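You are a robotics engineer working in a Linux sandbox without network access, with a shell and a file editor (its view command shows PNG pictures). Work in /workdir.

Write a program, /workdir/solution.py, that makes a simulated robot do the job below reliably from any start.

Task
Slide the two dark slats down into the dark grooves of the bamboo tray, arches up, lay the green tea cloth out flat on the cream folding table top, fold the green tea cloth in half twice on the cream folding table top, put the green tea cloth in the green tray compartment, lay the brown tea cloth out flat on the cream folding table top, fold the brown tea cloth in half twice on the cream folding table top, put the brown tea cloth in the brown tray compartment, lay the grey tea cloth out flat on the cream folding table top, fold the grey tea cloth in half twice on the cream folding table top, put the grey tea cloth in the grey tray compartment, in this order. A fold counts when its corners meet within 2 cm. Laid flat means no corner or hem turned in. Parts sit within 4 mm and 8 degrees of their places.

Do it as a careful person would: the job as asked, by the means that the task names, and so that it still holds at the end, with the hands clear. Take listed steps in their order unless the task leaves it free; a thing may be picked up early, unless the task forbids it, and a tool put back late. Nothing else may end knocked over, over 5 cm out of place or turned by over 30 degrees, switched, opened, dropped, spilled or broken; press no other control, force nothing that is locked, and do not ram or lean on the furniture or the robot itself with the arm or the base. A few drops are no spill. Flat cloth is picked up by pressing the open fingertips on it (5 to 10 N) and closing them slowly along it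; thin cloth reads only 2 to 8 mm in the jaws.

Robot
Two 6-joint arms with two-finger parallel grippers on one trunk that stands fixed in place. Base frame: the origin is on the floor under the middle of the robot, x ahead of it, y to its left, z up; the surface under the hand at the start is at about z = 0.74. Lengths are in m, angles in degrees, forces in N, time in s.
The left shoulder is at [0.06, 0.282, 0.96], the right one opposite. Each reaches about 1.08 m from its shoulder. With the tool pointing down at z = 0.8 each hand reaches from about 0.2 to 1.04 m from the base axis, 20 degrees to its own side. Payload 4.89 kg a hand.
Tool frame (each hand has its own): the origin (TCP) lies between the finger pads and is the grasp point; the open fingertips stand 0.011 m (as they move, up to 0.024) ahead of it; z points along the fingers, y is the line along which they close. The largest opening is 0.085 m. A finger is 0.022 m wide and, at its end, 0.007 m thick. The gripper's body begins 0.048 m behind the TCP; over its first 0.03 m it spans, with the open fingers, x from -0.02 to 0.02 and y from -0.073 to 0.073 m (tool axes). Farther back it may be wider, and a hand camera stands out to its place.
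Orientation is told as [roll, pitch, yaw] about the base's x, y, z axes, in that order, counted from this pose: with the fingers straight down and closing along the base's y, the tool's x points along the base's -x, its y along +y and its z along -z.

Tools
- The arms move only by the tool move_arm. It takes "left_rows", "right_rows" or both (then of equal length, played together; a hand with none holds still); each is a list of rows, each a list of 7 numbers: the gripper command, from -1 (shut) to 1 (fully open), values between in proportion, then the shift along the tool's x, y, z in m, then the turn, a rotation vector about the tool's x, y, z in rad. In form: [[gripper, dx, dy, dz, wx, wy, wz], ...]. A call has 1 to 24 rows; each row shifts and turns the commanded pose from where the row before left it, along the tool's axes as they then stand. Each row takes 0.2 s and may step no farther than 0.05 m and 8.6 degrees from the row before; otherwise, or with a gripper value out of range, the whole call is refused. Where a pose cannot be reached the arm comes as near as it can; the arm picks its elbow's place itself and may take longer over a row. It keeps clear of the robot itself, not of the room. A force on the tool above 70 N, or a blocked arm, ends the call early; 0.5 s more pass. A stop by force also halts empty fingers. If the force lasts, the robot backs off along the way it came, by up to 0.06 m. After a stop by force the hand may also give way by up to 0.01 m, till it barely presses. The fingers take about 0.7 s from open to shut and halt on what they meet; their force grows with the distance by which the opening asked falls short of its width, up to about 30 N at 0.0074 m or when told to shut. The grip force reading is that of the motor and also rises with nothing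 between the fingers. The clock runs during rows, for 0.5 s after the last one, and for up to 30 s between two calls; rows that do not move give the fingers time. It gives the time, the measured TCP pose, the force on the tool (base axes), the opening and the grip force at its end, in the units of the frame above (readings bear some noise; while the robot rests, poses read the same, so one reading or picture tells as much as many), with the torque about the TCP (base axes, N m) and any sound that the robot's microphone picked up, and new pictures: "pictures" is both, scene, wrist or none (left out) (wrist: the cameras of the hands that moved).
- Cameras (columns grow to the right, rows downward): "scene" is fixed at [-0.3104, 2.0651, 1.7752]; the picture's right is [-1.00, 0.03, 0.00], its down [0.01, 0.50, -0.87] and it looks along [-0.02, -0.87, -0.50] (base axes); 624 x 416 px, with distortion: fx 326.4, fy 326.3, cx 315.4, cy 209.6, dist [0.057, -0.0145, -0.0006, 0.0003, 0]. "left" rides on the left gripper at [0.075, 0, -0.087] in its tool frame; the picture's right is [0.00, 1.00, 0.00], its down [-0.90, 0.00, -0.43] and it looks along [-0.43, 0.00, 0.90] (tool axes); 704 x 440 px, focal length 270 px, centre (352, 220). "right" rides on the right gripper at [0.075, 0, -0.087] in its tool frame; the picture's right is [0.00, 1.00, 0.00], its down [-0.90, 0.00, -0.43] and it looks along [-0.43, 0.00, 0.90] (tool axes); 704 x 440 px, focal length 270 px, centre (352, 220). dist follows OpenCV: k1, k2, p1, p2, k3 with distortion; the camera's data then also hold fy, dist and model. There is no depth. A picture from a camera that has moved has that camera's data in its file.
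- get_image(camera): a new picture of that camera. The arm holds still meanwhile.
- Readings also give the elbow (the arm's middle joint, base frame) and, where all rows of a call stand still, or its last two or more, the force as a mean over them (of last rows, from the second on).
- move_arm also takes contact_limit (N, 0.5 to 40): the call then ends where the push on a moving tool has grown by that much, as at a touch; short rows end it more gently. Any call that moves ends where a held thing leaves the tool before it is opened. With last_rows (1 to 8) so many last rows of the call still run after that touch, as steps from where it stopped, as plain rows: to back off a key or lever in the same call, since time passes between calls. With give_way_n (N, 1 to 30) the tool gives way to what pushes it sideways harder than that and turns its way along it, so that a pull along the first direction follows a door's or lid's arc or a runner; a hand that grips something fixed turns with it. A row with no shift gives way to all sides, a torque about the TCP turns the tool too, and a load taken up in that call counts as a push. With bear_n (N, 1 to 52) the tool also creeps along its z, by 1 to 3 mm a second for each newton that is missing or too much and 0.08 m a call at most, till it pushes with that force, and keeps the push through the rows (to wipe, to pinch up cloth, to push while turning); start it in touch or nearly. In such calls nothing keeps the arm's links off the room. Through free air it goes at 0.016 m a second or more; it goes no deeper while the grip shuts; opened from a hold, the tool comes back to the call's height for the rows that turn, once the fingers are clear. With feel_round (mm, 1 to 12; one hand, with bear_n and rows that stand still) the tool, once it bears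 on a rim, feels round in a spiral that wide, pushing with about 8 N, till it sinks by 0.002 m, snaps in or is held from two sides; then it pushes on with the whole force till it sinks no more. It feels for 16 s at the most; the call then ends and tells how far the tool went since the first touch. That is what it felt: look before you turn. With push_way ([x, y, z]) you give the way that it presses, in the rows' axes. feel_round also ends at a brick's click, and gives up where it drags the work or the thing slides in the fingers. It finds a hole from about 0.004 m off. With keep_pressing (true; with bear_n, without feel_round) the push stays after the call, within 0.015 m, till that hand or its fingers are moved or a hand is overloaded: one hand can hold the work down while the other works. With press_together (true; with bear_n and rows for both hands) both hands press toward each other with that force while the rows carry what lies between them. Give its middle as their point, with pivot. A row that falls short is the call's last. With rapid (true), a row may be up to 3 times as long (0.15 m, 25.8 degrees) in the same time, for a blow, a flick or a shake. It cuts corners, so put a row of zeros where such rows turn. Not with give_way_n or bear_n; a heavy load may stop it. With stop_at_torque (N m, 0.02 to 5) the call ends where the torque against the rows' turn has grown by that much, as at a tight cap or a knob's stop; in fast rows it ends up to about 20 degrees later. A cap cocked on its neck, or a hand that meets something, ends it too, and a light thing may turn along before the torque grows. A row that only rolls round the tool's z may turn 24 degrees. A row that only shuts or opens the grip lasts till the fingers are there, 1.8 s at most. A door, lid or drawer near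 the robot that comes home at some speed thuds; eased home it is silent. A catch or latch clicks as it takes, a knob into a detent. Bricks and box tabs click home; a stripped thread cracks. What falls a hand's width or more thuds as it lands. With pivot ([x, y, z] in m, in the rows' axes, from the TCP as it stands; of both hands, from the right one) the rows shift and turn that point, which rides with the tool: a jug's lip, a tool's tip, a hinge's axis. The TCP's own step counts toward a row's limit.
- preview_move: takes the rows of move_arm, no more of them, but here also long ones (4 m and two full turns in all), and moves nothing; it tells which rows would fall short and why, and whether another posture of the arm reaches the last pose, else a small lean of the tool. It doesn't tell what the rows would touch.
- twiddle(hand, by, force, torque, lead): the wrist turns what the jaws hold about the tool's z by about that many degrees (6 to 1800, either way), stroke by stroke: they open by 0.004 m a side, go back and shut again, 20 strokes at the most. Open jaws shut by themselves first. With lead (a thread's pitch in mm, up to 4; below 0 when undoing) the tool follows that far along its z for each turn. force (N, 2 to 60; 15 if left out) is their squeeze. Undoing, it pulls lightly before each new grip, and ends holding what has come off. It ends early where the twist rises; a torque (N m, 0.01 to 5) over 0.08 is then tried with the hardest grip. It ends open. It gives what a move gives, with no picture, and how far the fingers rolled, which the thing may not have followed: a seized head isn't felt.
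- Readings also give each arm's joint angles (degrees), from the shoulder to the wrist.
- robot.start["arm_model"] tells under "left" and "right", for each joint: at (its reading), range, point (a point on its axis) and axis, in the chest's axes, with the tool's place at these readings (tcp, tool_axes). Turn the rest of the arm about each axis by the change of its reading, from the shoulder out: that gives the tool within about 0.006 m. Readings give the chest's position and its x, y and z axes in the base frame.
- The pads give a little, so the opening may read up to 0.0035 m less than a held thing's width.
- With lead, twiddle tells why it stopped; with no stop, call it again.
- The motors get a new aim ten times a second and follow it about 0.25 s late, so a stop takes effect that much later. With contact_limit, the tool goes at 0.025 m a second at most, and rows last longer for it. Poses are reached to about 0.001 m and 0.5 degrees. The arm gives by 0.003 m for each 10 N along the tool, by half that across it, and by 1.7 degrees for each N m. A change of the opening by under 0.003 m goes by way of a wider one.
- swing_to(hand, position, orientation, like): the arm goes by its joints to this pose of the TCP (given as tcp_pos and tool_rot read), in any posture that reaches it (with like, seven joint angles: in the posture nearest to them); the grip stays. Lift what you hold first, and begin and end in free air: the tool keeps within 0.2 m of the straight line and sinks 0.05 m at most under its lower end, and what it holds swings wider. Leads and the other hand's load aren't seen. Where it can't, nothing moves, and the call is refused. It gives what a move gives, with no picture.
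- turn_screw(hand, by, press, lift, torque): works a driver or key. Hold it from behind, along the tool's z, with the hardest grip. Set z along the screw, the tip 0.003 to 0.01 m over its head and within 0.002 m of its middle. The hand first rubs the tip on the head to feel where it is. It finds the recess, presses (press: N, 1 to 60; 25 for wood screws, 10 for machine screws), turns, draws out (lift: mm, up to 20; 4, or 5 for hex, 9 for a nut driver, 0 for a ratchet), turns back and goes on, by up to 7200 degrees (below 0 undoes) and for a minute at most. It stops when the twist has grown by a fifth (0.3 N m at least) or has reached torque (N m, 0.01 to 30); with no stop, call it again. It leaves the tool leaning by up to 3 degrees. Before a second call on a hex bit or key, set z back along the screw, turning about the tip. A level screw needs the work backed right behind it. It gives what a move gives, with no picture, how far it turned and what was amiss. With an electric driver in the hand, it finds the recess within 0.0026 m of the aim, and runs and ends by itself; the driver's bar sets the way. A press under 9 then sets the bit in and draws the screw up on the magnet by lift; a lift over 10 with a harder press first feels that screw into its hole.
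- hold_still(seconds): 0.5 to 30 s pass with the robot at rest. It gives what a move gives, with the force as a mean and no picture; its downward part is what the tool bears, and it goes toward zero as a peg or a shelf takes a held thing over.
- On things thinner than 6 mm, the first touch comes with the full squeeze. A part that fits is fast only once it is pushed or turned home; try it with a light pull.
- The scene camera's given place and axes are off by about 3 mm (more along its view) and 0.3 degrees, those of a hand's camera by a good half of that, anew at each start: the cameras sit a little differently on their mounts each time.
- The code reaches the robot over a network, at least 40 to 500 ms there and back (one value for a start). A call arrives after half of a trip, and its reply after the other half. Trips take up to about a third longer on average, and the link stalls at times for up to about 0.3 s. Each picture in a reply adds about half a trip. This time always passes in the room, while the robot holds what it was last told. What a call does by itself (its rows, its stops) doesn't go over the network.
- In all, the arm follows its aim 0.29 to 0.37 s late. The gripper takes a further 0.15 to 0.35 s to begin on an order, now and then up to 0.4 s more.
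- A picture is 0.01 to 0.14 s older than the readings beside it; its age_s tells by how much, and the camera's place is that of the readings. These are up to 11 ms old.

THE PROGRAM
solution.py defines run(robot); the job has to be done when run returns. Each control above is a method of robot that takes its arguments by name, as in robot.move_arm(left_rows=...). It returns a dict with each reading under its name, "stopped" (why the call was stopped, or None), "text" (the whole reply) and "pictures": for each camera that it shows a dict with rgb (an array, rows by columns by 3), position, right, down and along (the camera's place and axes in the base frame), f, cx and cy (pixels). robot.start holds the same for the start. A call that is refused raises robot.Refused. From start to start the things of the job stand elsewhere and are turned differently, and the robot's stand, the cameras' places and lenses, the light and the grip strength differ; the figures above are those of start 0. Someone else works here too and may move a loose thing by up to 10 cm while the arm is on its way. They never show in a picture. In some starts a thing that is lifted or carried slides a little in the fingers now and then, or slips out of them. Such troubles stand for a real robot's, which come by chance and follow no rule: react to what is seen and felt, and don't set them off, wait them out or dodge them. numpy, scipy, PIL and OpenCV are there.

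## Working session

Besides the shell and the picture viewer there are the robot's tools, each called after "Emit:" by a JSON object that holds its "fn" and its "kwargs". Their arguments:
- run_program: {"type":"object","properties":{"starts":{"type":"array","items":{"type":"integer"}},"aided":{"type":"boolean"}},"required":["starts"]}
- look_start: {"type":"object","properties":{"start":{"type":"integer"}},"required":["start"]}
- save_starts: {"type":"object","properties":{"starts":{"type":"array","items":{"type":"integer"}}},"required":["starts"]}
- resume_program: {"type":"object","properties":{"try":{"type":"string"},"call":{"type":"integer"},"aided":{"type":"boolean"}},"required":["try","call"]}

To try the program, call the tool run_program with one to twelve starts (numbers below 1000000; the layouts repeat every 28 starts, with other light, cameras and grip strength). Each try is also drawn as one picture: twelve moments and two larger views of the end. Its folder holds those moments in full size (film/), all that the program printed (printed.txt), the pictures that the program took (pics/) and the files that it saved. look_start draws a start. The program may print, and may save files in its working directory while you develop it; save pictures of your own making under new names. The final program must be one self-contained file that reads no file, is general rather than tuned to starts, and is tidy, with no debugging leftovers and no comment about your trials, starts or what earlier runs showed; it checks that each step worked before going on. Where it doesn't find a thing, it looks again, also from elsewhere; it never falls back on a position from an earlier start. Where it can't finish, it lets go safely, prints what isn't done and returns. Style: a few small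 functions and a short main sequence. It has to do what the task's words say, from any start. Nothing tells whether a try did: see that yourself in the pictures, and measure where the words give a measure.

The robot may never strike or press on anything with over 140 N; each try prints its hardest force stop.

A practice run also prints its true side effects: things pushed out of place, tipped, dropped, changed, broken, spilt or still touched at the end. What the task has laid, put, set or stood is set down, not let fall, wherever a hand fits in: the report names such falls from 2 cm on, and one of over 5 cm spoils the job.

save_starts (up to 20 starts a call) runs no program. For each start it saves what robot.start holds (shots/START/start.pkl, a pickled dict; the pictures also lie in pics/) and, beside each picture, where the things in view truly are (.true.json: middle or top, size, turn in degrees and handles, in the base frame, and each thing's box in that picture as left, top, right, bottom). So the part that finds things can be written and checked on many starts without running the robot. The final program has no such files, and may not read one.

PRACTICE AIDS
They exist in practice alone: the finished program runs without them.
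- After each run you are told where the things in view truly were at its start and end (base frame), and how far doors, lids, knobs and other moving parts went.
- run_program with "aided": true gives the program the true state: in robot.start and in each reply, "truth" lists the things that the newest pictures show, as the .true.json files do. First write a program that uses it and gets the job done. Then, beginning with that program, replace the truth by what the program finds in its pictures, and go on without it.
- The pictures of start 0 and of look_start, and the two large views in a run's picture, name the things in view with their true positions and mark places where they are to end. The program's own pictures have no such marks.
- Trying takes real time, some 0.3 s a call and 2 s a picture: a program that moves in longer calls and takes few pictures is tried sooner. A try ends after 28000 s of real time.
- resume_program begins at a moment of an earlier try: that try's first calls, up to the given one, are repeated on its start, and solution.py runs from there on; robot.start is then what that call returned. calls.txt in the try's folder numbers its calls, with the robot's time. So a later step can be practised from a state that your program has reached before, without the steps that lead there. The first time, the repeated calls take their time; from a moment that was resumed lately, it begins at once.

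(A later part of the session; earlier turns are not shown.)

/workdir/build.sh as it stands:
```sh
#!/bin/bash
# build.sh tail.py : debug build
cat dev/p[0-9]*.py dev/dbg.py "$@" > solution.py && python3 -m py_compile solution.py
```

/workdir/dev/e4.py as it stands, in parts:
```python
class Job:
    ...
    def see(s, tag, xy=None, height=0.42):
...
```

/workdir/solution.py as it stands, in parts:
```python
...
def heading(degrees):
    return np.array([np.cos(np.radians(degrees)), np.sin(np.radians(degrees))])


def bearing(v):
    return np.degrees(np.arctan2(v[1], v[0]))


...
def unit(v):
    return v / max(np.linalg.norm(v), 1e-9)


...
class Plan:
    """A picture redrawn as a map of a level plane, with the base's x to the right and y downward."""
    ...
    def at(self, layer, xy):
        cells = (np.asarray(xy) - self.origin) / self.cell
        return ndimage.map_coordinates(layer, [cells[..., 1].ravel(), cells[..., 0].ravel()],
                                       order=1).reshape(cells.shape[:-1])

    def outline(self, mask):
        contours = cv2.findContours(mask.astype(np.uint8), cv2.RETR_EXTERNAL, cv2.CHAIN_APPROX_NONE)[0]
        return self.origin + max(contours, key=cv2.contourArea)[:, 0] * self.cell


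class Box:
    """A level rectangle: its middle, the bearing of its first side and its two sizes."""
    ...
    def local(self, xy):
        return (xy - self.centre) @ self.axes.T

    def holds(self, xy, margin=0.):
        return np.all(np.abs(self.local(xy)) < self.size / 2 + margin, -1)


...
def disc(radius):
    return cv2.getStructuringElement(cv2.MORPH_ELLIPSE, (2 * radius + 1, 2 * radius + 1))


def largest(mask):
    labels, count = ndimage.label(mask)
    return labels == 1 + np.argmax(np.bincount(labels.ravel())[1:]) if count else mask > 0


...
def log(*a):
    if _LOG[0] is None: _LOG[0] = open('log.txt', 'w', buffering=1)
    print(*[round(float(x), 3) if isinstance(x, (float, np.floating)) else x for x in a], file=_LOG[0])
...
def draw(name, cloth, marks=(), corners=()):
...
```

View /workdir/v/a.jpg

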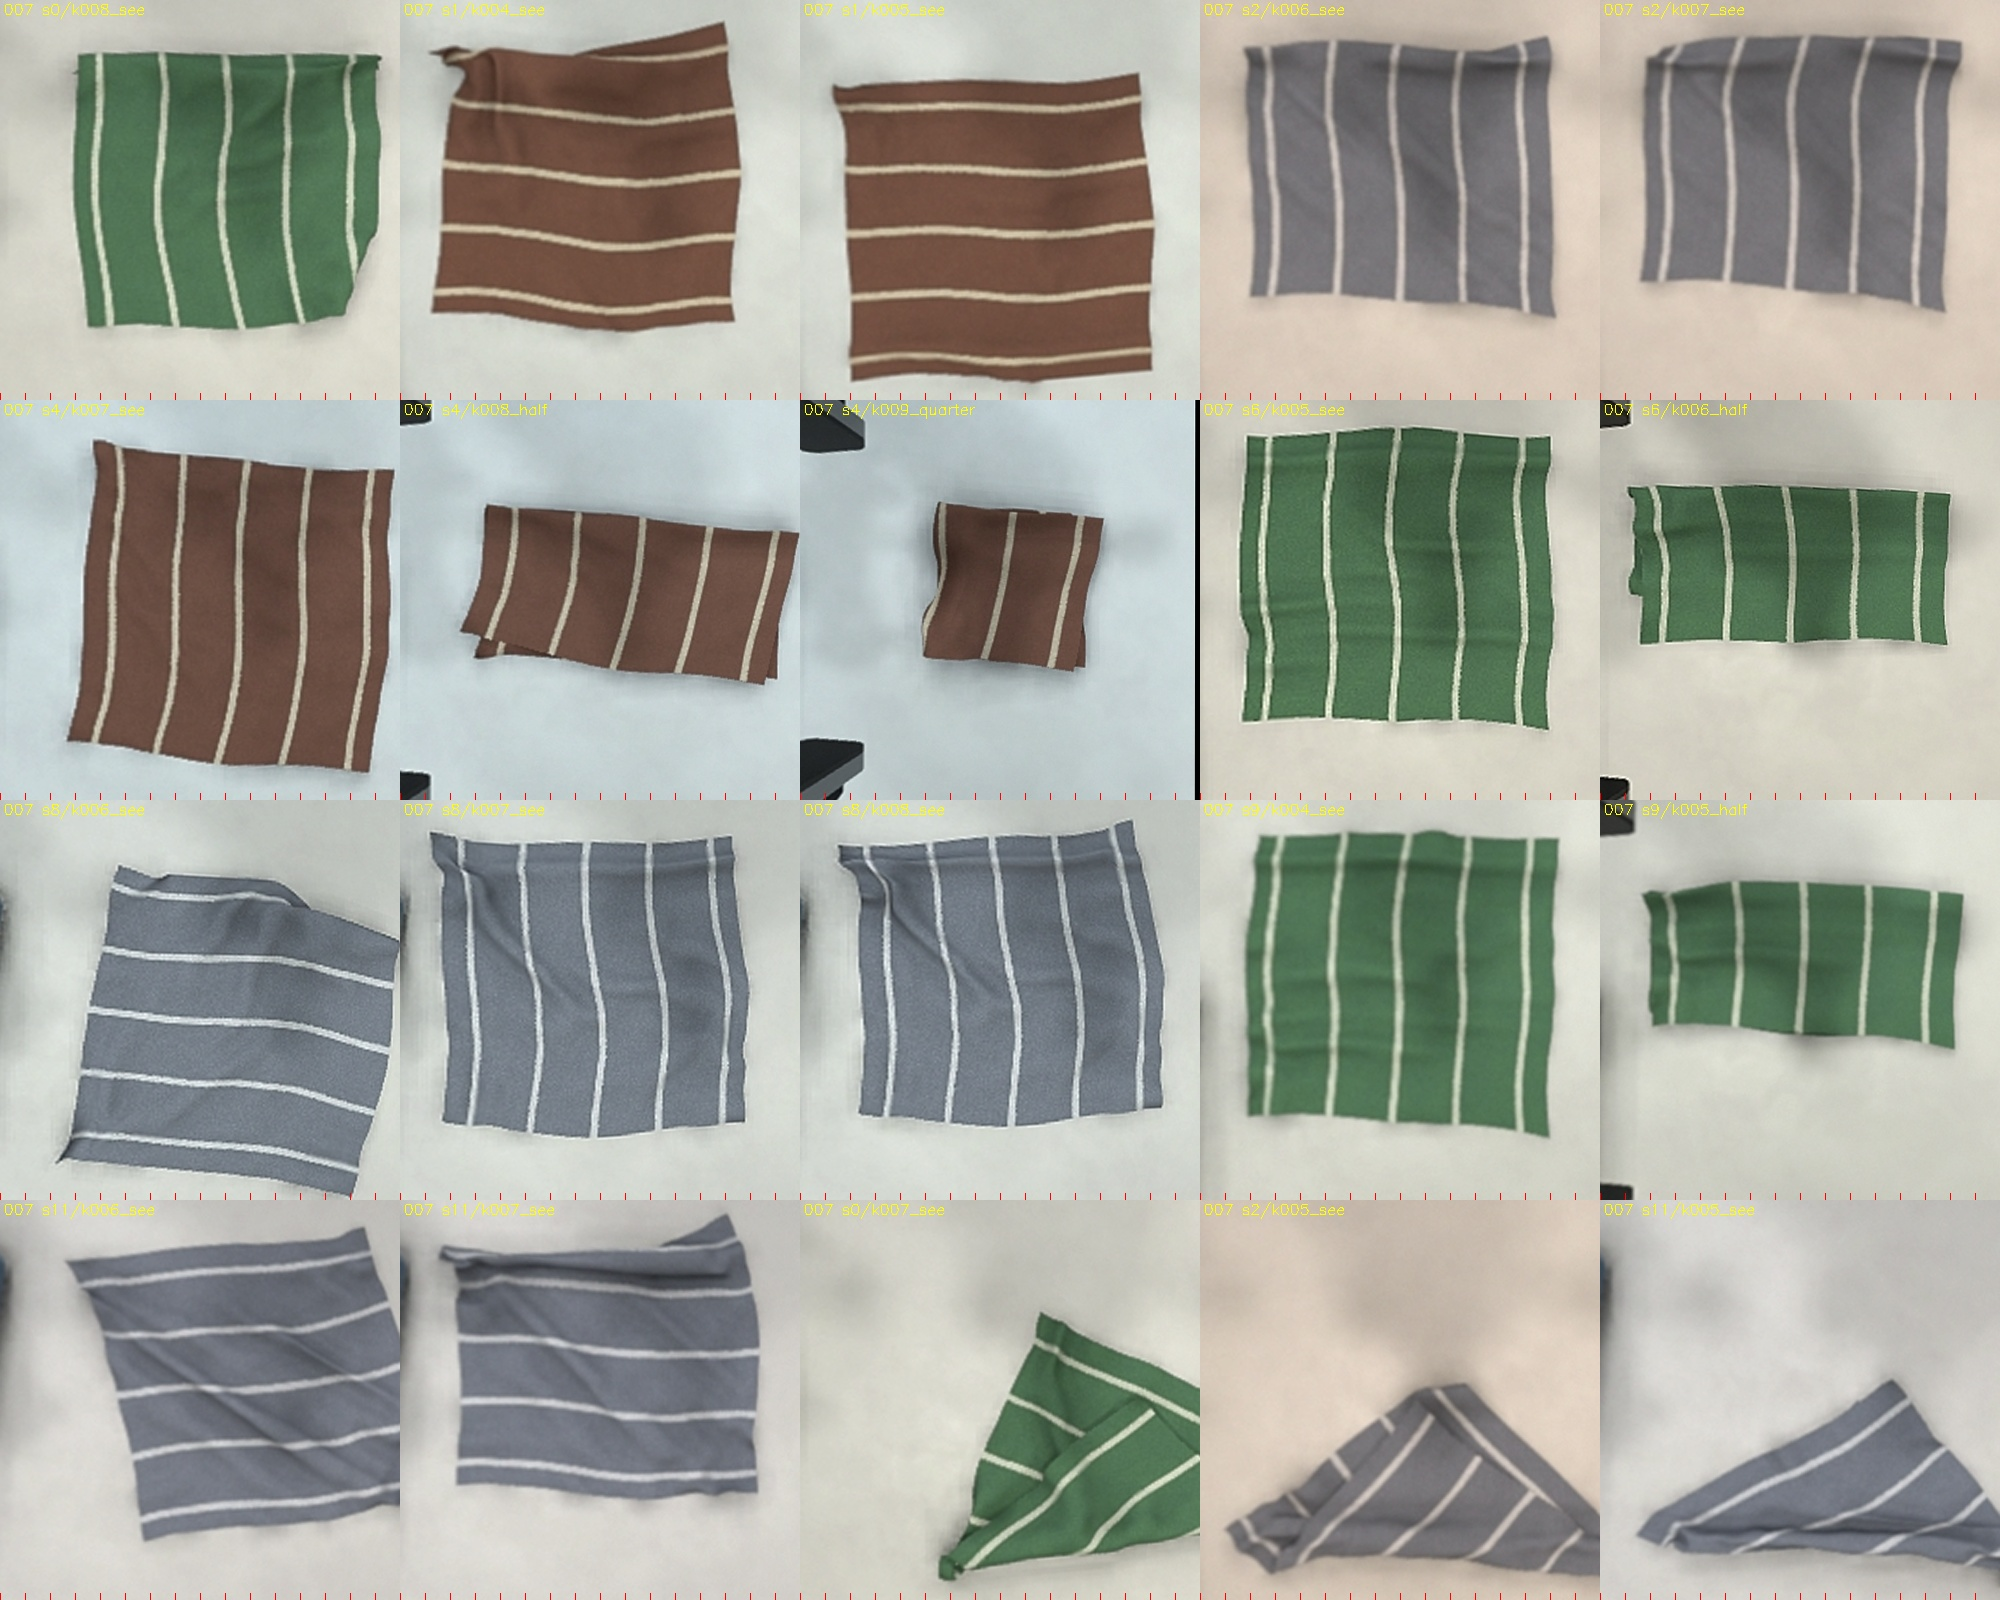

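View /workdir/v/b.jpg

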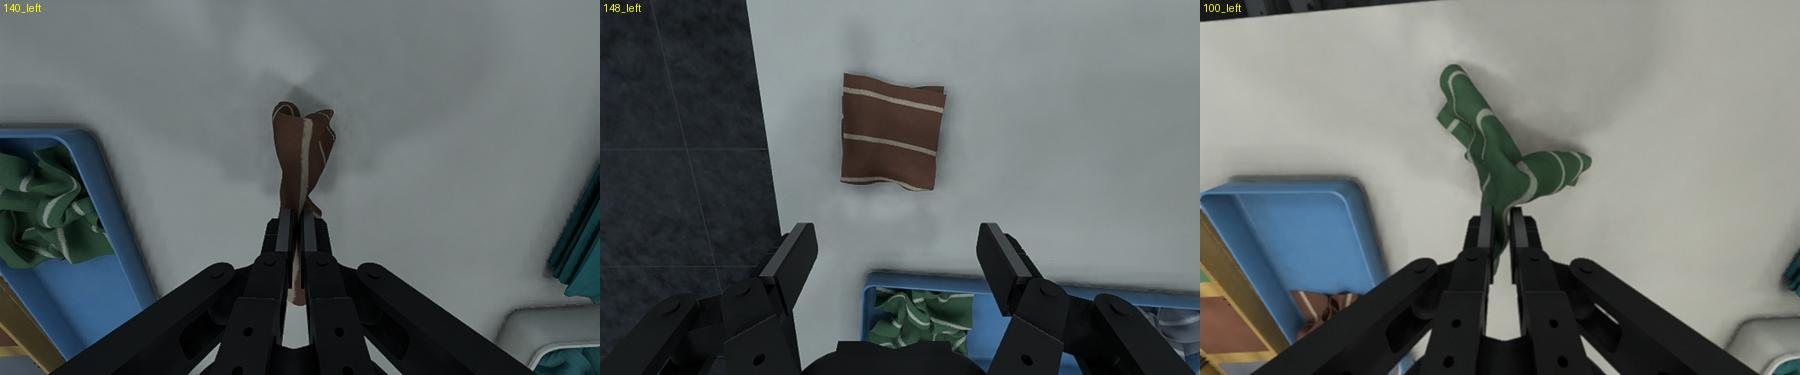

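```bash
cd /workdir
cat > dev/p3_clothsee.py <<'E'


# ---------------------------------------------------------------- seeing cloth

SIDE = 0.24                         # of a tea cloth
STRIPE = 0.0165                     # from a hem to the stripe along it


class Tip:
    """A point of a cloth's outline; score tells how much it looks like a corner of the cloth itself."""

    def __init__(self, index, xy, inward=0., score=0.):
        self.index, self.xy, self.inward, self.score = index, xy, inward, score
        self.trust = score


class Cloth:
    """What one picture shows of the cloth that lies on the free part of the table."""

    def __init__(self, plan, free):
        self.plan, self.free = plan, free & plan.seen
        light = np.log(cv2.GaussianBlur(plan.rgb, (0, 0), 0.7) + 3)
        level = light.mean(2)
        bright = self.free & (level >= np.percentile(level[self.free], 60))
        shade = light - np.median(light[bright], 0)
        self.free &= cv2.dilate((shade[..., 2] - shade[..., 0] > 0.5).astype(np.uint8), disc(4)) == 0
        dark = -shade.mean(2)
        dyed = (dark + 2 * np.linalg.norm(shade + dark[..., None], axis=2) > 0.55) & self.free
        solid = largest(cv2.morphologyEx(cv2.morphologyEx(dyed.astype(np.uint8), cv2.MORPH_OPEN, disc(1)),
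                                         cv2.MORPH_CLOSE, disc(7)))
        self.mask = ndimage.binary_fill_holes(solid)
        self.area = self.mask.sum() * plan.cell ** 2
        self.outline = plan.outline(self.mask) if self.area > 0.002 else None
        self.depth = cv2.distanceTransform(self.mask.astype(np.uint8), cv2.DIST_L2, 5) * plan.cell
        if self.outline is not None:
            ridges = cv2.morphologyEx(level, cv2.MORPH_TOPHAT, disc(7))
            self.stripes = np.clip(ridges / np.percentile(ridges[self.mask], 95) * 2 - 0.4, 0, 1)

    def corner_fit(self, xy, inward):
        """How well the picture of a corner, with its stripe, fits near that place and bearing."""
        run = np.arange(0.006, 0.043, 0.004)
        beside = lambda *offsets: np.array([[(a, b) for a in run] for b in offsets])
        edges = [np.concatenate([beside(b), beside(b)[..., ::-1]]) for b in (0.004, -0.004)]
        shifts = np.stack(np.meshgrid(*[np.arange(-0.004, 0.0041, 0.002)] * 2), -1).reshape(-1, 1, 1, 2)
        best = (0, inward)
        for handed, turn, spread in product((1, -1), range(-15, 16, 5), (39, 45, 51)):
            frame = np.array([heading(inward + turn - spread * handed), heading(inward + turn + spread * handed)])
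            read = lambda layer, lines: self.plan.at(layer, xy + shifts + lines @ frame)
            inside, outside = (read(self.depth, lines).clip(0, 0.001).mean((1, 2)) * 1000 for lines in edges)
            stripe = read(self.stripes, beside(STRIPE - 0.002, STRIPE + 0.002)).max(1).mean(1)
            plain = 1 - read(self.stripes, beside(0.006, STRIPE + 0.011, STRIPE + 0.02)).mean((1, 2))
            best = max(best, ((inside ** 3 * (1 - outside) ** 2 * stripe ** 2 * plain ** 3).max(), inward + turn))
        return best

    def tips(self):
        """The sharp points of the outline."""
        back, ahead = (np.roll(self.outline, k, 0) - self.outline for k in (18, -18))
        angle = np.degrees(np.arctan2(*ahead.T[::-1]) - np.arctan2(*back.T[::-1])) % 360
        angle += np.linspace(0, 1e-3, len(angle))
        tips = []
        for k in np.flatnonzero((angle < 135) & (angle == ndimage.minimum_filter1d(angle, 31, mode='wrap'))):
            score, inward = self.corner_fit(self.outline[k], bearing(unit(back[k]) + unit(ahead[k])))
            tips.append(Tip(k, self.outline[k], inward, score))
        return tips

    def arc(self, a, b):
        """The shorter stretch of the outline between two of its points."""
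        low, high = sorted((a.index, b.index))
        return min(self.outline[low:high + 1], np.vstack([self.outline[high:], self.outline[:low + 1]]), key=len)

    def bow(self, a, b):
        """How far the outline strays from the straight line between two of its points."""
        return np.abs((self.arc(a, b) - a.xy) @ heading(bearing(b.xy - a.xy) + 90)).max()

    def pinch_place(self, xy, across, gap):
        """The place nearest to xy at which both open fingertips, closing along across, stand on cloth."""
        places = xy + np.stack(np.meshgrid(*[np.arange(-0.05, 0.051, 0.002)] * 2), -1).reshape(-1, 2)
        reach = (gap / 2 + 0.0035) * heading(across)
        depth = np.minimum(*(self.plan.at(self.depth, places + side * reach) for side in (1, -1)))
        return places[np.argmin(np.linalg.norm(places - xy, axis=1) + 5 * np.maximum(0, 0.006 - depth))]
E
cat > off.py <<'E'
"""offline helpers: load(run_start/kNNN) -> cloth, scene"""
import sys,glob,pickle,types,numpy as np,cv2,time
sys.path.insert(0,'/workdir')
import solution as S
def mk(d):
    b=S.Box(d['centre'],d['angle'],d['size']); return b
def load(f):
    d=pickle.load(open(f,'rb')); pic=d['pic']; cov=np.unpackbits(d['cov']).reshape(pic['rgb'].shape[:2])
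    sc=types.SimpleNamespace(**{k:mk(d[k]) for k in ('table','basket','spot') if k in d})
    plan=S.Plan(pic,cov,d['xy'],0.3)
    free=(sc.table.holds(plan.xy,-0.003)&~sc.basket.holds(plan.xy,0.004)&(sc.basket.local(plan.xy)[...,0]>0)&(sc.table.local(plan.xy)[...,0]<0.33))
    return S.Cloth(plan,free),sc
E
cat > /tmp/t.py <<'E'
import sys; sys.path.insert(0,'/workdir')
from off import *
import os
os.makedirs('/tmp/o',exist_ok=True); os.system('rm -f /tmp/o/*')
t=time.time(); n=0
for s in sys.argv[2:]:
    for f in sorted(glob.glob(f'/workdir/runs/{sys.argv[1]}_start{s}/k*see.pkl')):
        c,sc=load(f); S.draw(f'/tmp/o/{int(s):02d}_{f[-11:-8]}',c,(),c.tips()); n+=1
print((time.time()-t)/n)
from PIL import Image,ImageDraw
fs=sorted(glob.glob('/tmp/o/*.jpg')); w=250; cols=8
W=Image.new('RGB',(cols*w,(len(fs)+cols-1)//cols*w))
for i,f in enumerate(fs):
    im=Image.open(f).crop((80,60,520,500)).resize((w,w),Image.LANCZOS); ImageDraw.Draw(im).text((2,2),f[7:-4],fill=(255,255,0)); W.paste(im,(i%cols*w,i//cols*w))
W.save('/workdir/v/a.jpg',quality=90)
E
./build.sh dev/e5.py && timeout 500 python3 /tmp/t.py 007 0 1 2 5 8 11 7
```

```text
0.36893912298338755
```

View /workdir/v/a.jpg

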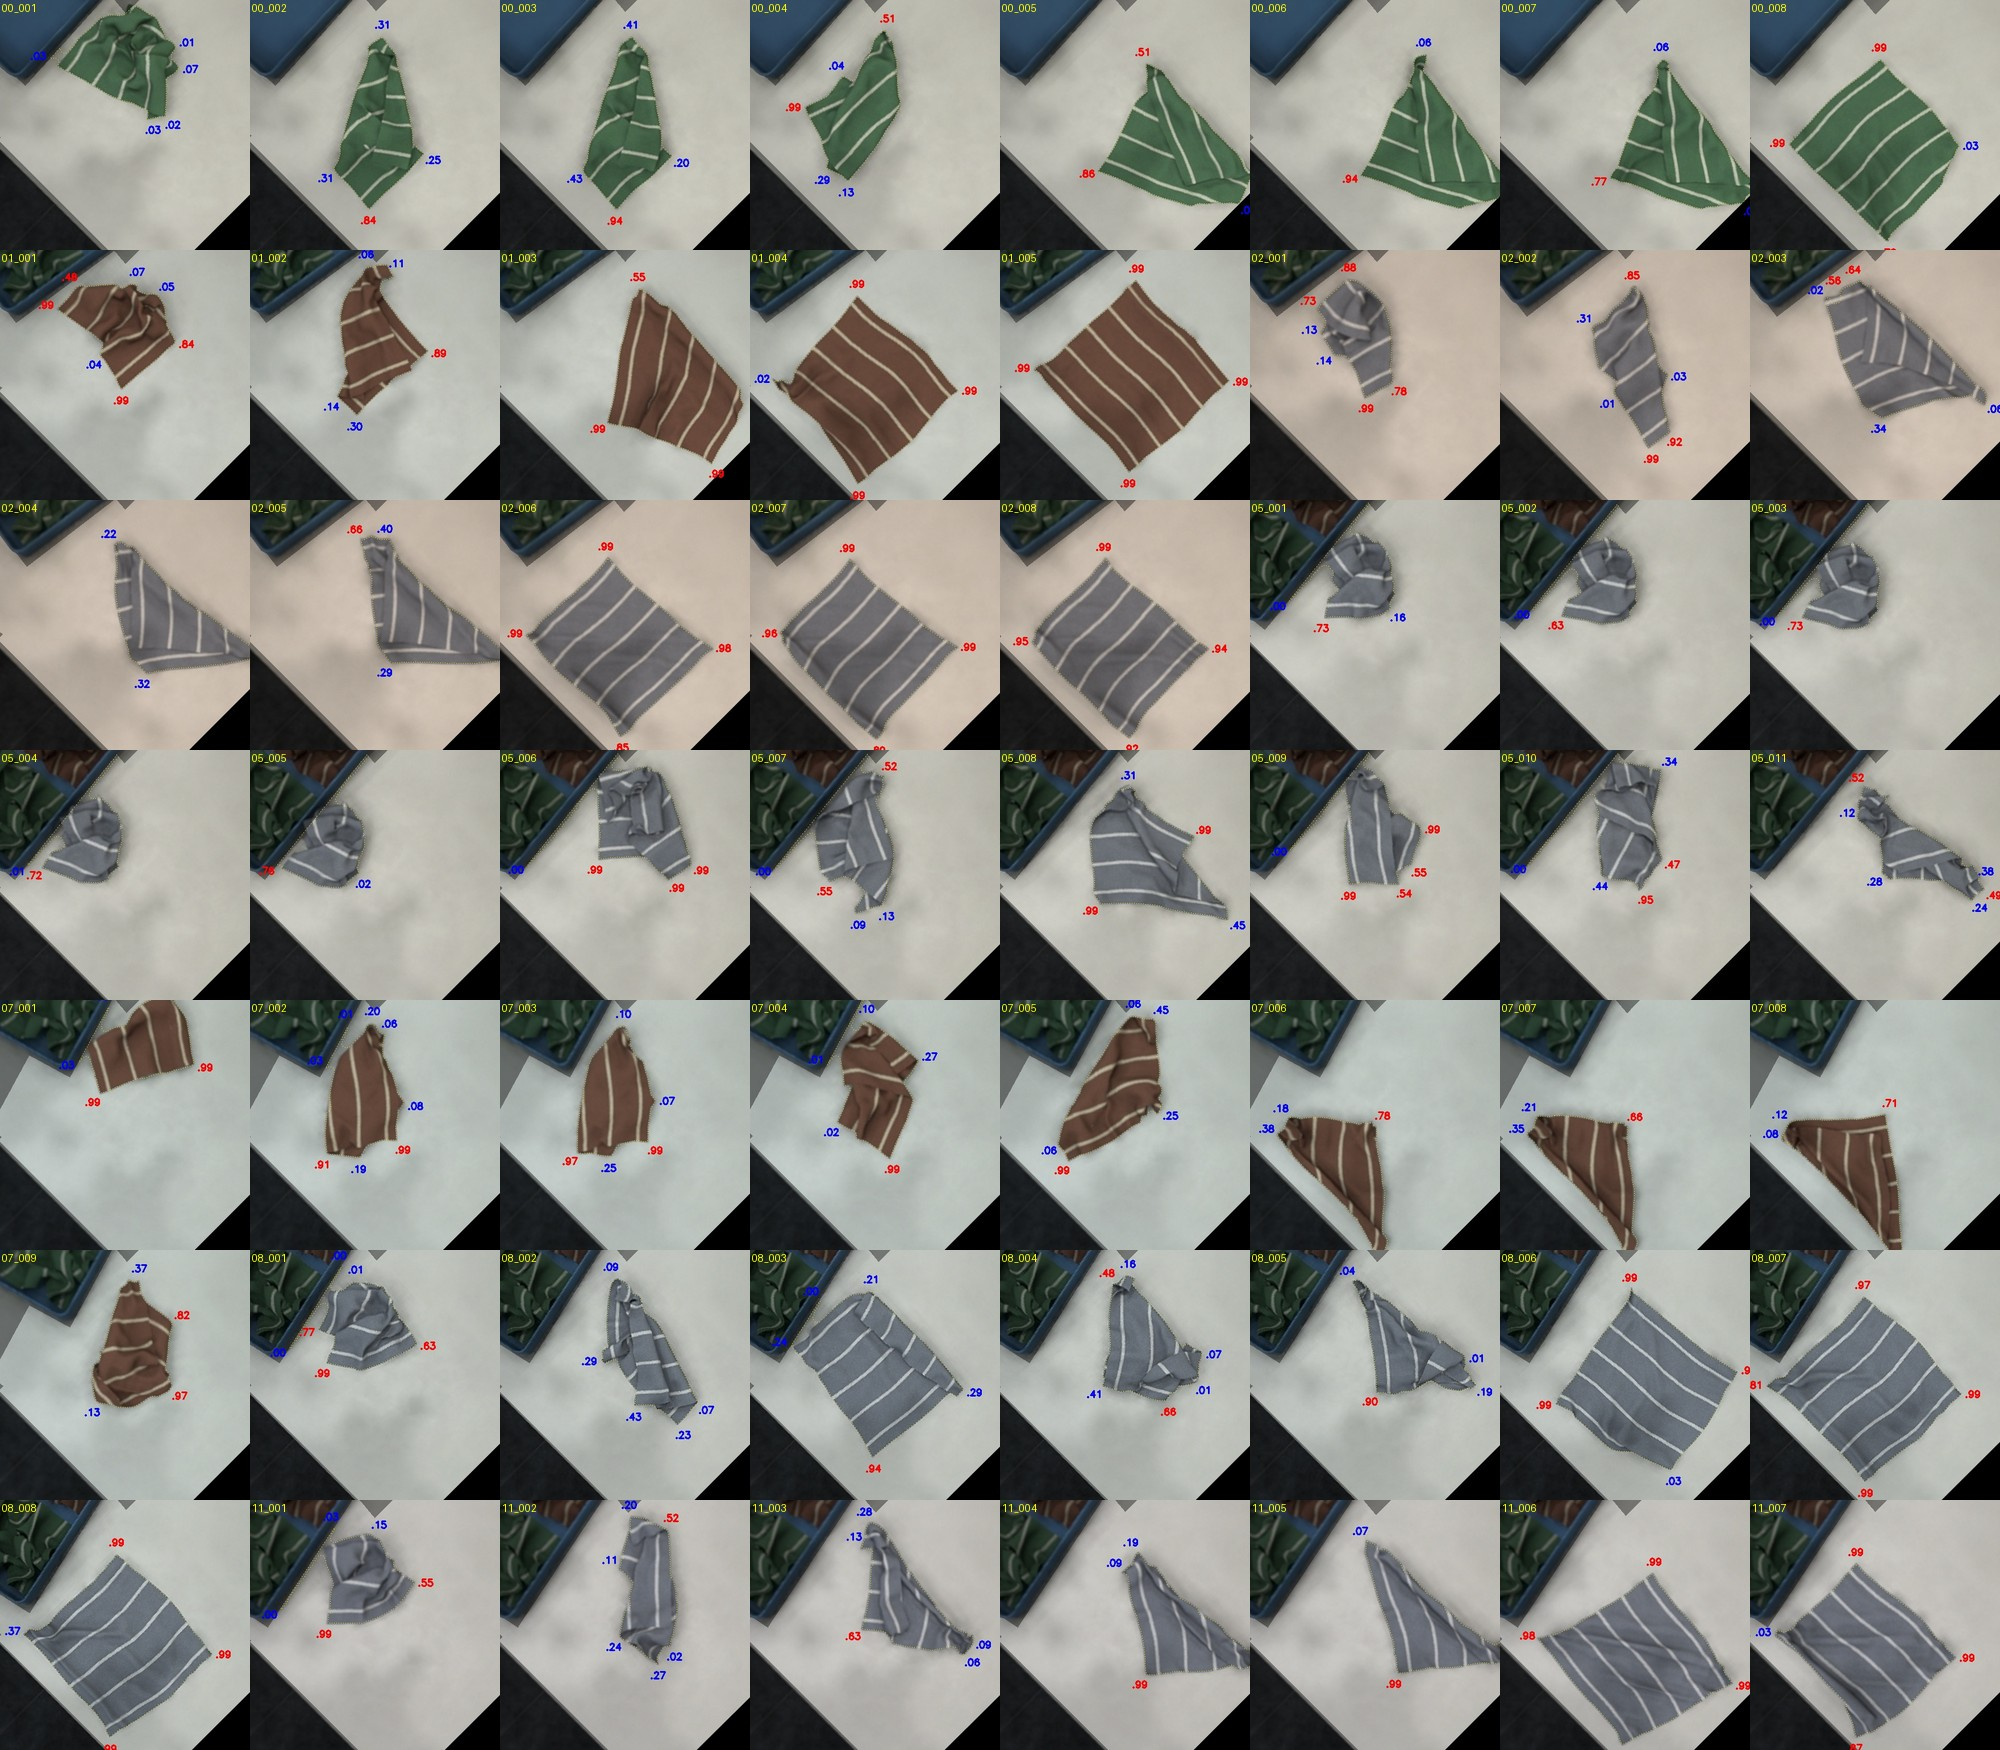

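```bash
cd /workdir; ls; ls dev; cat build.sh
```

```text
__pycache__
build.sh
dev
fake.py
faketest.py
ks.py
off.py
pics
reach.py
runs
sheet.py
shots
solution.py
start0
summ.py
v
zoom.py
dbg.py
e1.py
e2.py
e3.py
e4.py
e5.py
lib0.py
p0_motion.py
p1_view.py
p3_clothsee.py
p4_cloth.py
#!/bin/bash
# build.sh tail.py : debug build
cat dev/p[0-9]*.py dev/dbg.py "$@" > solution.py && python3 -m py_compile solution.py
```

```bash
cd /workdir; cat dev/p0_motion.py dev/p1_view.py
```

```text
from itertools import product

import cv2
import numpy as np
from scipy import ndimage, optimize
from scipy.spatial.transform import Rotation

TABLE_Z = 0.74
UP = np.array([0., 0., 1.])
SHOULDER = {'left': np.array([0.06, 0.42, 0.96]), 'right': np.array([0.06, -0.42, 0.96])}
HAND_DOWN = np.diag([-1., 1., -1.])
TIP = 0.024                         # shut fingertips ahead of the TCP
OPEN = 0.085
ARM_SPAN = 0.805                    # shoulder to wrist, short of a straight elbow


class Trouble(Exception):
    """A step cannot be finished."""


# ---------------------------------------------------------------- geometry
# A pose is [x, y, z, yaw, lean x, lean y]: the place of the shut fingertips, the turn
# of the hand about the vertical and the lean of the fingers from it, in degrees.

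def heading(degrees):
    return np.array([np.cos(np.radians(degrees)), np.sin(np.radians(degrees))])


def bearing(v):
    return np.degrees(np.arctan2(v[1], v[0]))


def wrap(degrees, period=360):
    return (degrees + period / 2) % period - period / 2


def unit(v):
    return v / max(np.linalg.norm(v), 1e-9)


def dist(a, b):
    return np.linalg.norm(np.asarray(a)[:2] - np.asarray(b)[:2])


def pose(xy, height, yaw, lean=(0, 0)):
    return np.array([xy[0], xy[1], TABLE_Z + height, yaw, lean[0], lean[1]], float)


def raised(p, by):
    return p + [0, 0, by, 0, 0, 0]


def axes(p):
    lean, turn = (cv2.Rodrigues(np.radians(v))[0] for v in ([p[5], -p[4], 0.], [0., 0., p[3]]))
    return lean @ turn @ HAND_DOWN


def tcp(p):
    return p[:3] - TIP * axes(p)[:, 2]


def wrist(hand, p):
    """The direction of the arm's plane, and the place of the wrist's first joint."""
    z = axes(p)[:, 2]
    middle = p[:3] - (0.242 + TIP) * z
    way = middle - SHOULDER[hand]
    offset = np.degrees(np.arcsin(min(1, 0.134 / np.hypot(*way[:2]))))
    azimuth = bearing(way) + (offset if hand == 'left' else -offset)
    out = np.append(heading(azimuth), 0)
    return azimuth, middle - 0.1 * unit(out * -z[2] + UP * (z @ out))


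def arm_plane(hand, p):
    """The direction of the arm's plane, and the wrist's distance from the shoulder in it."""
    azimuth, joint = wrist(hand, p)
    joint = joint - SHOULDER[hand]
    return azimuth, np.hypot(joint[:2] @ heading(azimuth), joint[2])


def balls(hand, p, gap):
    """Middles and radii of balls that cover the hand, its camera and its wrist."""
    finger = [(gap / 2 + 0.003, -0.012, 0.012), (gap / 2 + 0.005, -0.032, 0.014), (gap / 2 + 0.012, -0.055, 0.02),
              (0.04, -0.09, 0.03)]
    local = np.array([(0, side * y, z, radius) for side in (1, -1) for y, z, radius in finger]
                     + [(0.075, 0, -0.115, 0.038), (0, 0, -0.13, 0.05), (0, 0, -0.19, 0.05), (0, 0, -0.26, 0.065)])
    return np.vstack([p[:3] + local[:, :3] @ axes(p).T, wrist(hand, p)[1]]), np.append(local[:, 3], 0.065)


def room_between(poses, gap):
    (a, ra), (b, rb) = (balls(hand, poses[hand], gap) for hand in SHOULDER)
    return (np.linalg.norm(a[:, None] - b, axis=2) - ra[:, None] - rb).min()


def reaches(hand, p):
    azimuth, span = arm_plane(hand, p)
    return span <= ARM_SPAN + 1e-3 and abs(p[3] - azimuth) < 172


def in_reach(hand, p):
    """The pose with the fingers leaning outward as far as the arm needs to get there."""
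    p = np.array(p, float)
    out = unit(p[:2] - SHOULDER[hand][:2])
    while arm_plane(hand, p)[1] > ARM_SPAN:
        if p[4:] @ out < (45 if p[2] < TABLE_Z + 0.05 else 55):
            p[4:] += out
        else:
            p[:2] -= 0.002 * out
    azimuth = arm_plane(hand, p)[0]
    p[3] = np.clip(p[3], azimuth - 171, azimuth + 171)
    return p


# ---------------------------------------------------------------- arms

class Arms:
    """Turns poses into rows of move_arm and keeps the newest readings."""

    def __init__(self, robot):
        self.robot, self.reply = robot, robot.start
        self.aim = {hand: np.zeros(6) for hand in SHOULDER}
        self.aim = {hand: self.where(hand) for hand in SHOULDER}
        self.gap = {hand: self.width(hand) if self.width(hand) > 0.012 else 0. for hand in SHOULDER}
        self.calls = 0  #dbg

    def where(self, hand):
        turn = Rotation.from_euler('xyz', self.reply[hand + '_tool_rot'], degrees=True)
        z = -turn.apply(UP)
        lean = unit(z[:2]) * np.degrees(np.arccos(np.clip(-z[2], -1, 1)))
        yaw = (Rotation.from_rotvec([-lean[1], lean[0], 0], degrees=True) * turn).as_rotvec(degrees=True)[2]
        yaw = self.aim[hand][3] + wrap(yaw - self.aim[hand][3])
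        return np.r_[self.reply[hand + '_tcp_pos'] + TIP * z, yaw, lean]

    def force(self, hand):
        return np.array(self.reply[hand + '_ft_force'])

    def width(self, hand):
        return self.reply[hand + '_width']

    def picture(self, hand):
        self.calls += 1  #dbg
        return self.robot.get_image(camera=hand)['pictures'][hand]

    def play(self, paths, gaps=None, **options):
        """Runs one pose a row for each hand; gaps are the openings, one or one a row. False if stopped."""
        count = len(next(iter(paths.values())))
        gaps = {hand: np.broadcast_to((gaps or {}).get(hand, self.gap[hand]), count) for hand in paths}
        for first in range(0, count, 24):
            rows = {}
            for hand, path in paths.items():
                rows[hand + '_rows'] = []
                for p, gap in zip(path[first:first + 24], gaps[hand][first:]):
                    was = axes(self.aim[hand]).T
                    row = np.r_[np.clip(2 * gap / OPEN - 1, -1, 1), was @ (tcp(p) - tcp(self.aim[hand])),
                                Rotation.from_matrix(was @ axes(p)).as_rotvec()]
                    rows[hand + '_rows'].append(row.tolist())
                    self.aim[hand], self.gap[hand] = np.array(p), gap
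            t0, s0 = time.time(), self.reply['time_s']  #dbg
            self.reply = self.robot.move_arm(**rows, **options)
            log_call(self, paths, rows, t0, s0)  #dbg
            for hand in paths:
                off = np.linalg.norm(self.where(hand)[:3] - self.aim[hand][:3])
                free = np.linalg.norm(self.force(hand)) < 2.5
                if self.reply['stopped'] or 'bear_n' in options or off > (0.002 if free else 0.012):
                    self.aim[hand] = self.where(hand)
            if self.reply['stopped']:
                return False
        return True

    def move(self, ways, gaps=None, step=0.045, turn=8., **options):
        """Takes each hand through its list of poses, both in step."""
        paths = {hand: [self.aim[hand]] for hand in ways}
        for goals in zip(*ways.values()):
            ends = {hand: (paths[hand][-1], in_reach(hand, goal)) for hand, goal in zip(ways, goals)}
            count = max(int(max(np.linalg.norm(tcp(b) - tcp(a)) / step, np.linalg.norm(b[3:] - a[3:]) / turn)) + 1
                        for a, b in ends.values())
            for hand, (a, b) in ends.items():
                paths[hand] += [in_reach(hand, a + (b - a) * k / count) for k in range(1, count + 1)]
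        limit = (0.14, 24) if options.get('rapid') else (0.048, 8.3)
        rows = {hand: [] for hand in ways}
        for k in range(1, len(next(iter(paths.values())))):
            parts = max(int(max(np.linalg.norm(tcp(p[k]) - tcp(p[k - 1])) / limit[0],
                                np.linalg.norm(p[k][3:] - p[k - 1][3:]) / limit[1])) + 1 for p in paths.values())
            for hand, p in paths.items():
                rows[hand] += list(np.linspace(p[k - 1], p[k], parts + 1)[1:])
        return self.play(rows, gaps, **options)

    def travel(self, goals, gaps=None, clear=0.11):
        """Brings empty hands to their poses, over everything that stands on the table."""
        ways = {}
        for hand, goal in goals.items():
            here = self.aim[hand]
            ways[hand] = [raised(p, max(0, TABLE_Z + clear - p[2])) for p in (here, goal)]
        if any(self.aim[hand][2] < TABLE_Z + clear - 0.005 for hand in goals):
            self.move({hand: way[:1] for hand, way in ways.items()})
        return self.move({hand: way[1:] for hand, way in ways.items()}, gaps, step=0.07, turn=17, rapid=True)

    def grip(self, hands, gap):
        self.play({hand: [self.aim[hand]] for hand in hands}, {hand: gap for hand in hands})


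# ---------------------------------------------------------------- pictures

CAMERA_PLACE = np.array([0.075, 0, -0.087])
OWN_FINGERS = np.array([[0, 440], [0, 385], [70, 335], [165, 322], [190, 305], [226, 248], [266, 248], [266, 300],
                        [240, 365], [250, 400], [280, 372], [424, 372], [454, 400], [464, 365], [438, 300],
                        [438, 248], [478, 248], [514, 305], [539, 322], [634, 335], [704, 385], [704, 440]])


def project(pic, points):
    rel = points - pic['position']
    depth = np.maximum(rel @ pic['along'], 1e-3)
    return np.stack([pic['cx'] + pic['f'] * (rel @ pic['right']) / depth,
                     pic['cy'] + pic['f'] * (rel @ pic['down']) / depth], -1) - 0.5


def viewpoint(hand, xy, height, yaw, tilt=-10):
    """The pose from which the camera, that high, has xy in the middle of the picture's free part."""
    p = pose((0, 0), 0, yaw, tilt * heading(yaw))
    camera = np.append(xy - height * np.tan(np.radians(tilt + 10)) * heading(yaw), TABLE_Z + height)
    p[:3] = camera - axes(p) @ (CAMERA_PLACE - TIP * UP)
    while arm_plane(hand, p)[1] > ARM_SPAN:
        p[:2] -= 0.005 * unit(p[:2] - SHOULDER[hand][:2])
    return p


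def hidden(pic, arms, hand):
    """The pixels that the hand's own open fingers and the other hand cover."""
    mask = cv2.fillPoly(np.zeros(pic['rgb'].shape[:2], np.uint8), [OWN_FINGERS], 1)
    other = 'left' if hand == 'right' else 'right'
    p, half = arms.where(other), arms.width(other) / 2
    blocks = [((-0.014, 0.014), (-half - 0.012, half + 0.012), (-0.04, 0.002)),
              ((-0.022, 0.022), (-0.075, 0.075), (-0.11, -0.045)),
              ((-0.06, 0.06), (-0.07, 0.07), (-0.34, -0.11)),
              ((0.03, 0.105), (-0.03, 0.03), (-0.16, -0.095))]
    for block in blocks:
        corners = p[:3] + np.stack(np.meshgrid(*block), -1).reshape(-1, 3) @ axes(p).T
        corners = corners[(corners - pic['position']) @ pic['along'] > 0.02]
        if len(corners) > 2:
            cv2.fillConvexPoly(mask, cv2.convexHull(project(pic, corners).astype(np.int32)), 1)
    return mask


class Plan:
    """A picture redrawn as a map of a level plane, with the base's x to the right and y downward."""

    def __init__(self, pic, covered, centre, half, height=0.002, cell=0.001):
        self.origin, self.cell = np.asarray(centre)[:2] - half, cell
        steps = np.arange(int(2 * half / cell)) * cell
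        self.xy = self.origin + np.stack(np.meshgrid(steps, steps), -1)
        pixels = project(pic, np.dstack([self.xy, np.full(self.xy.shape[:2], TABLE_Z + height)])).astype(np.float32)
        self.rgb = cv2.remap(np.asarray(pic['rgb'], np.float32), pixels, None, cv2.INTER_LINEAR)
        self.seen = cv2.remap(1 - covered, pixels, None, cv2.INTER_NEAREST) > 0

    def at(self, layer, xy):
        cells = (np.asarray(xy) - self.origin) / self.cell
        return ndimage.map_coordinates(layer, [cells[..., 1].ravel(), cells[..., 0].ravel()],
                                       order=1).reshape(cells.shape[:-1])

    def outline(self, mask):
        contours = cv2.findContours(mask.astype(np.uint8), cv2.RETR_EXTERNAL, cv2.CHAIN_APPROX_NONE)[0]
        return self.origin + max(contours, key=cv2.contourArea)[:, 0] * self.cell


class Box:
    """A level rectangle: its middle, the bearing of its first side and its two sizes."""

    def __init__(self, centre, angle, size):
        self.centre, self.angle, self.size = np.array(centre[:2], float), angle, np.array(size, float)
        self.axes = np.array([heading(angle), heading(angle + 90)])

    def place(self, *local):
        return self.centre + np.array(local) @ self.axes

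    def local(self, xy):
        return (xy - self.centre) @ self.axes.T

    def holds(self, xy, margin=0.):
        return np.all(np.abs(self.local(xy)) < self.size / 2 + margin, -1)


def box_round(points, angle):
    """The smallest box round the points, with its first side within 45 degrees of the angle."""
    angle += wrap(cv2.minAreaRect((points * 1000).astype(np.float32))[2] - angle, 90)
    frame = Box((0, 0), angle, (0, 0))
    low, high = frame.local(points).min(0), frame.local(points).max(0)
    return Box(frame.place(*(low + high) / 2), angle, high - low)


def disc(radius):
    return cv2.getStructuringElement(cv2.MORPH_ELLIPSE, (2 * radius + 1, 2 * radius + 1))


def largest(mask):
    labels, count = ndimage.label(mask)
    return labels == 1 + np.argmax(np.bincount(labels.ravel())[1:]) if count else mask > 0
```

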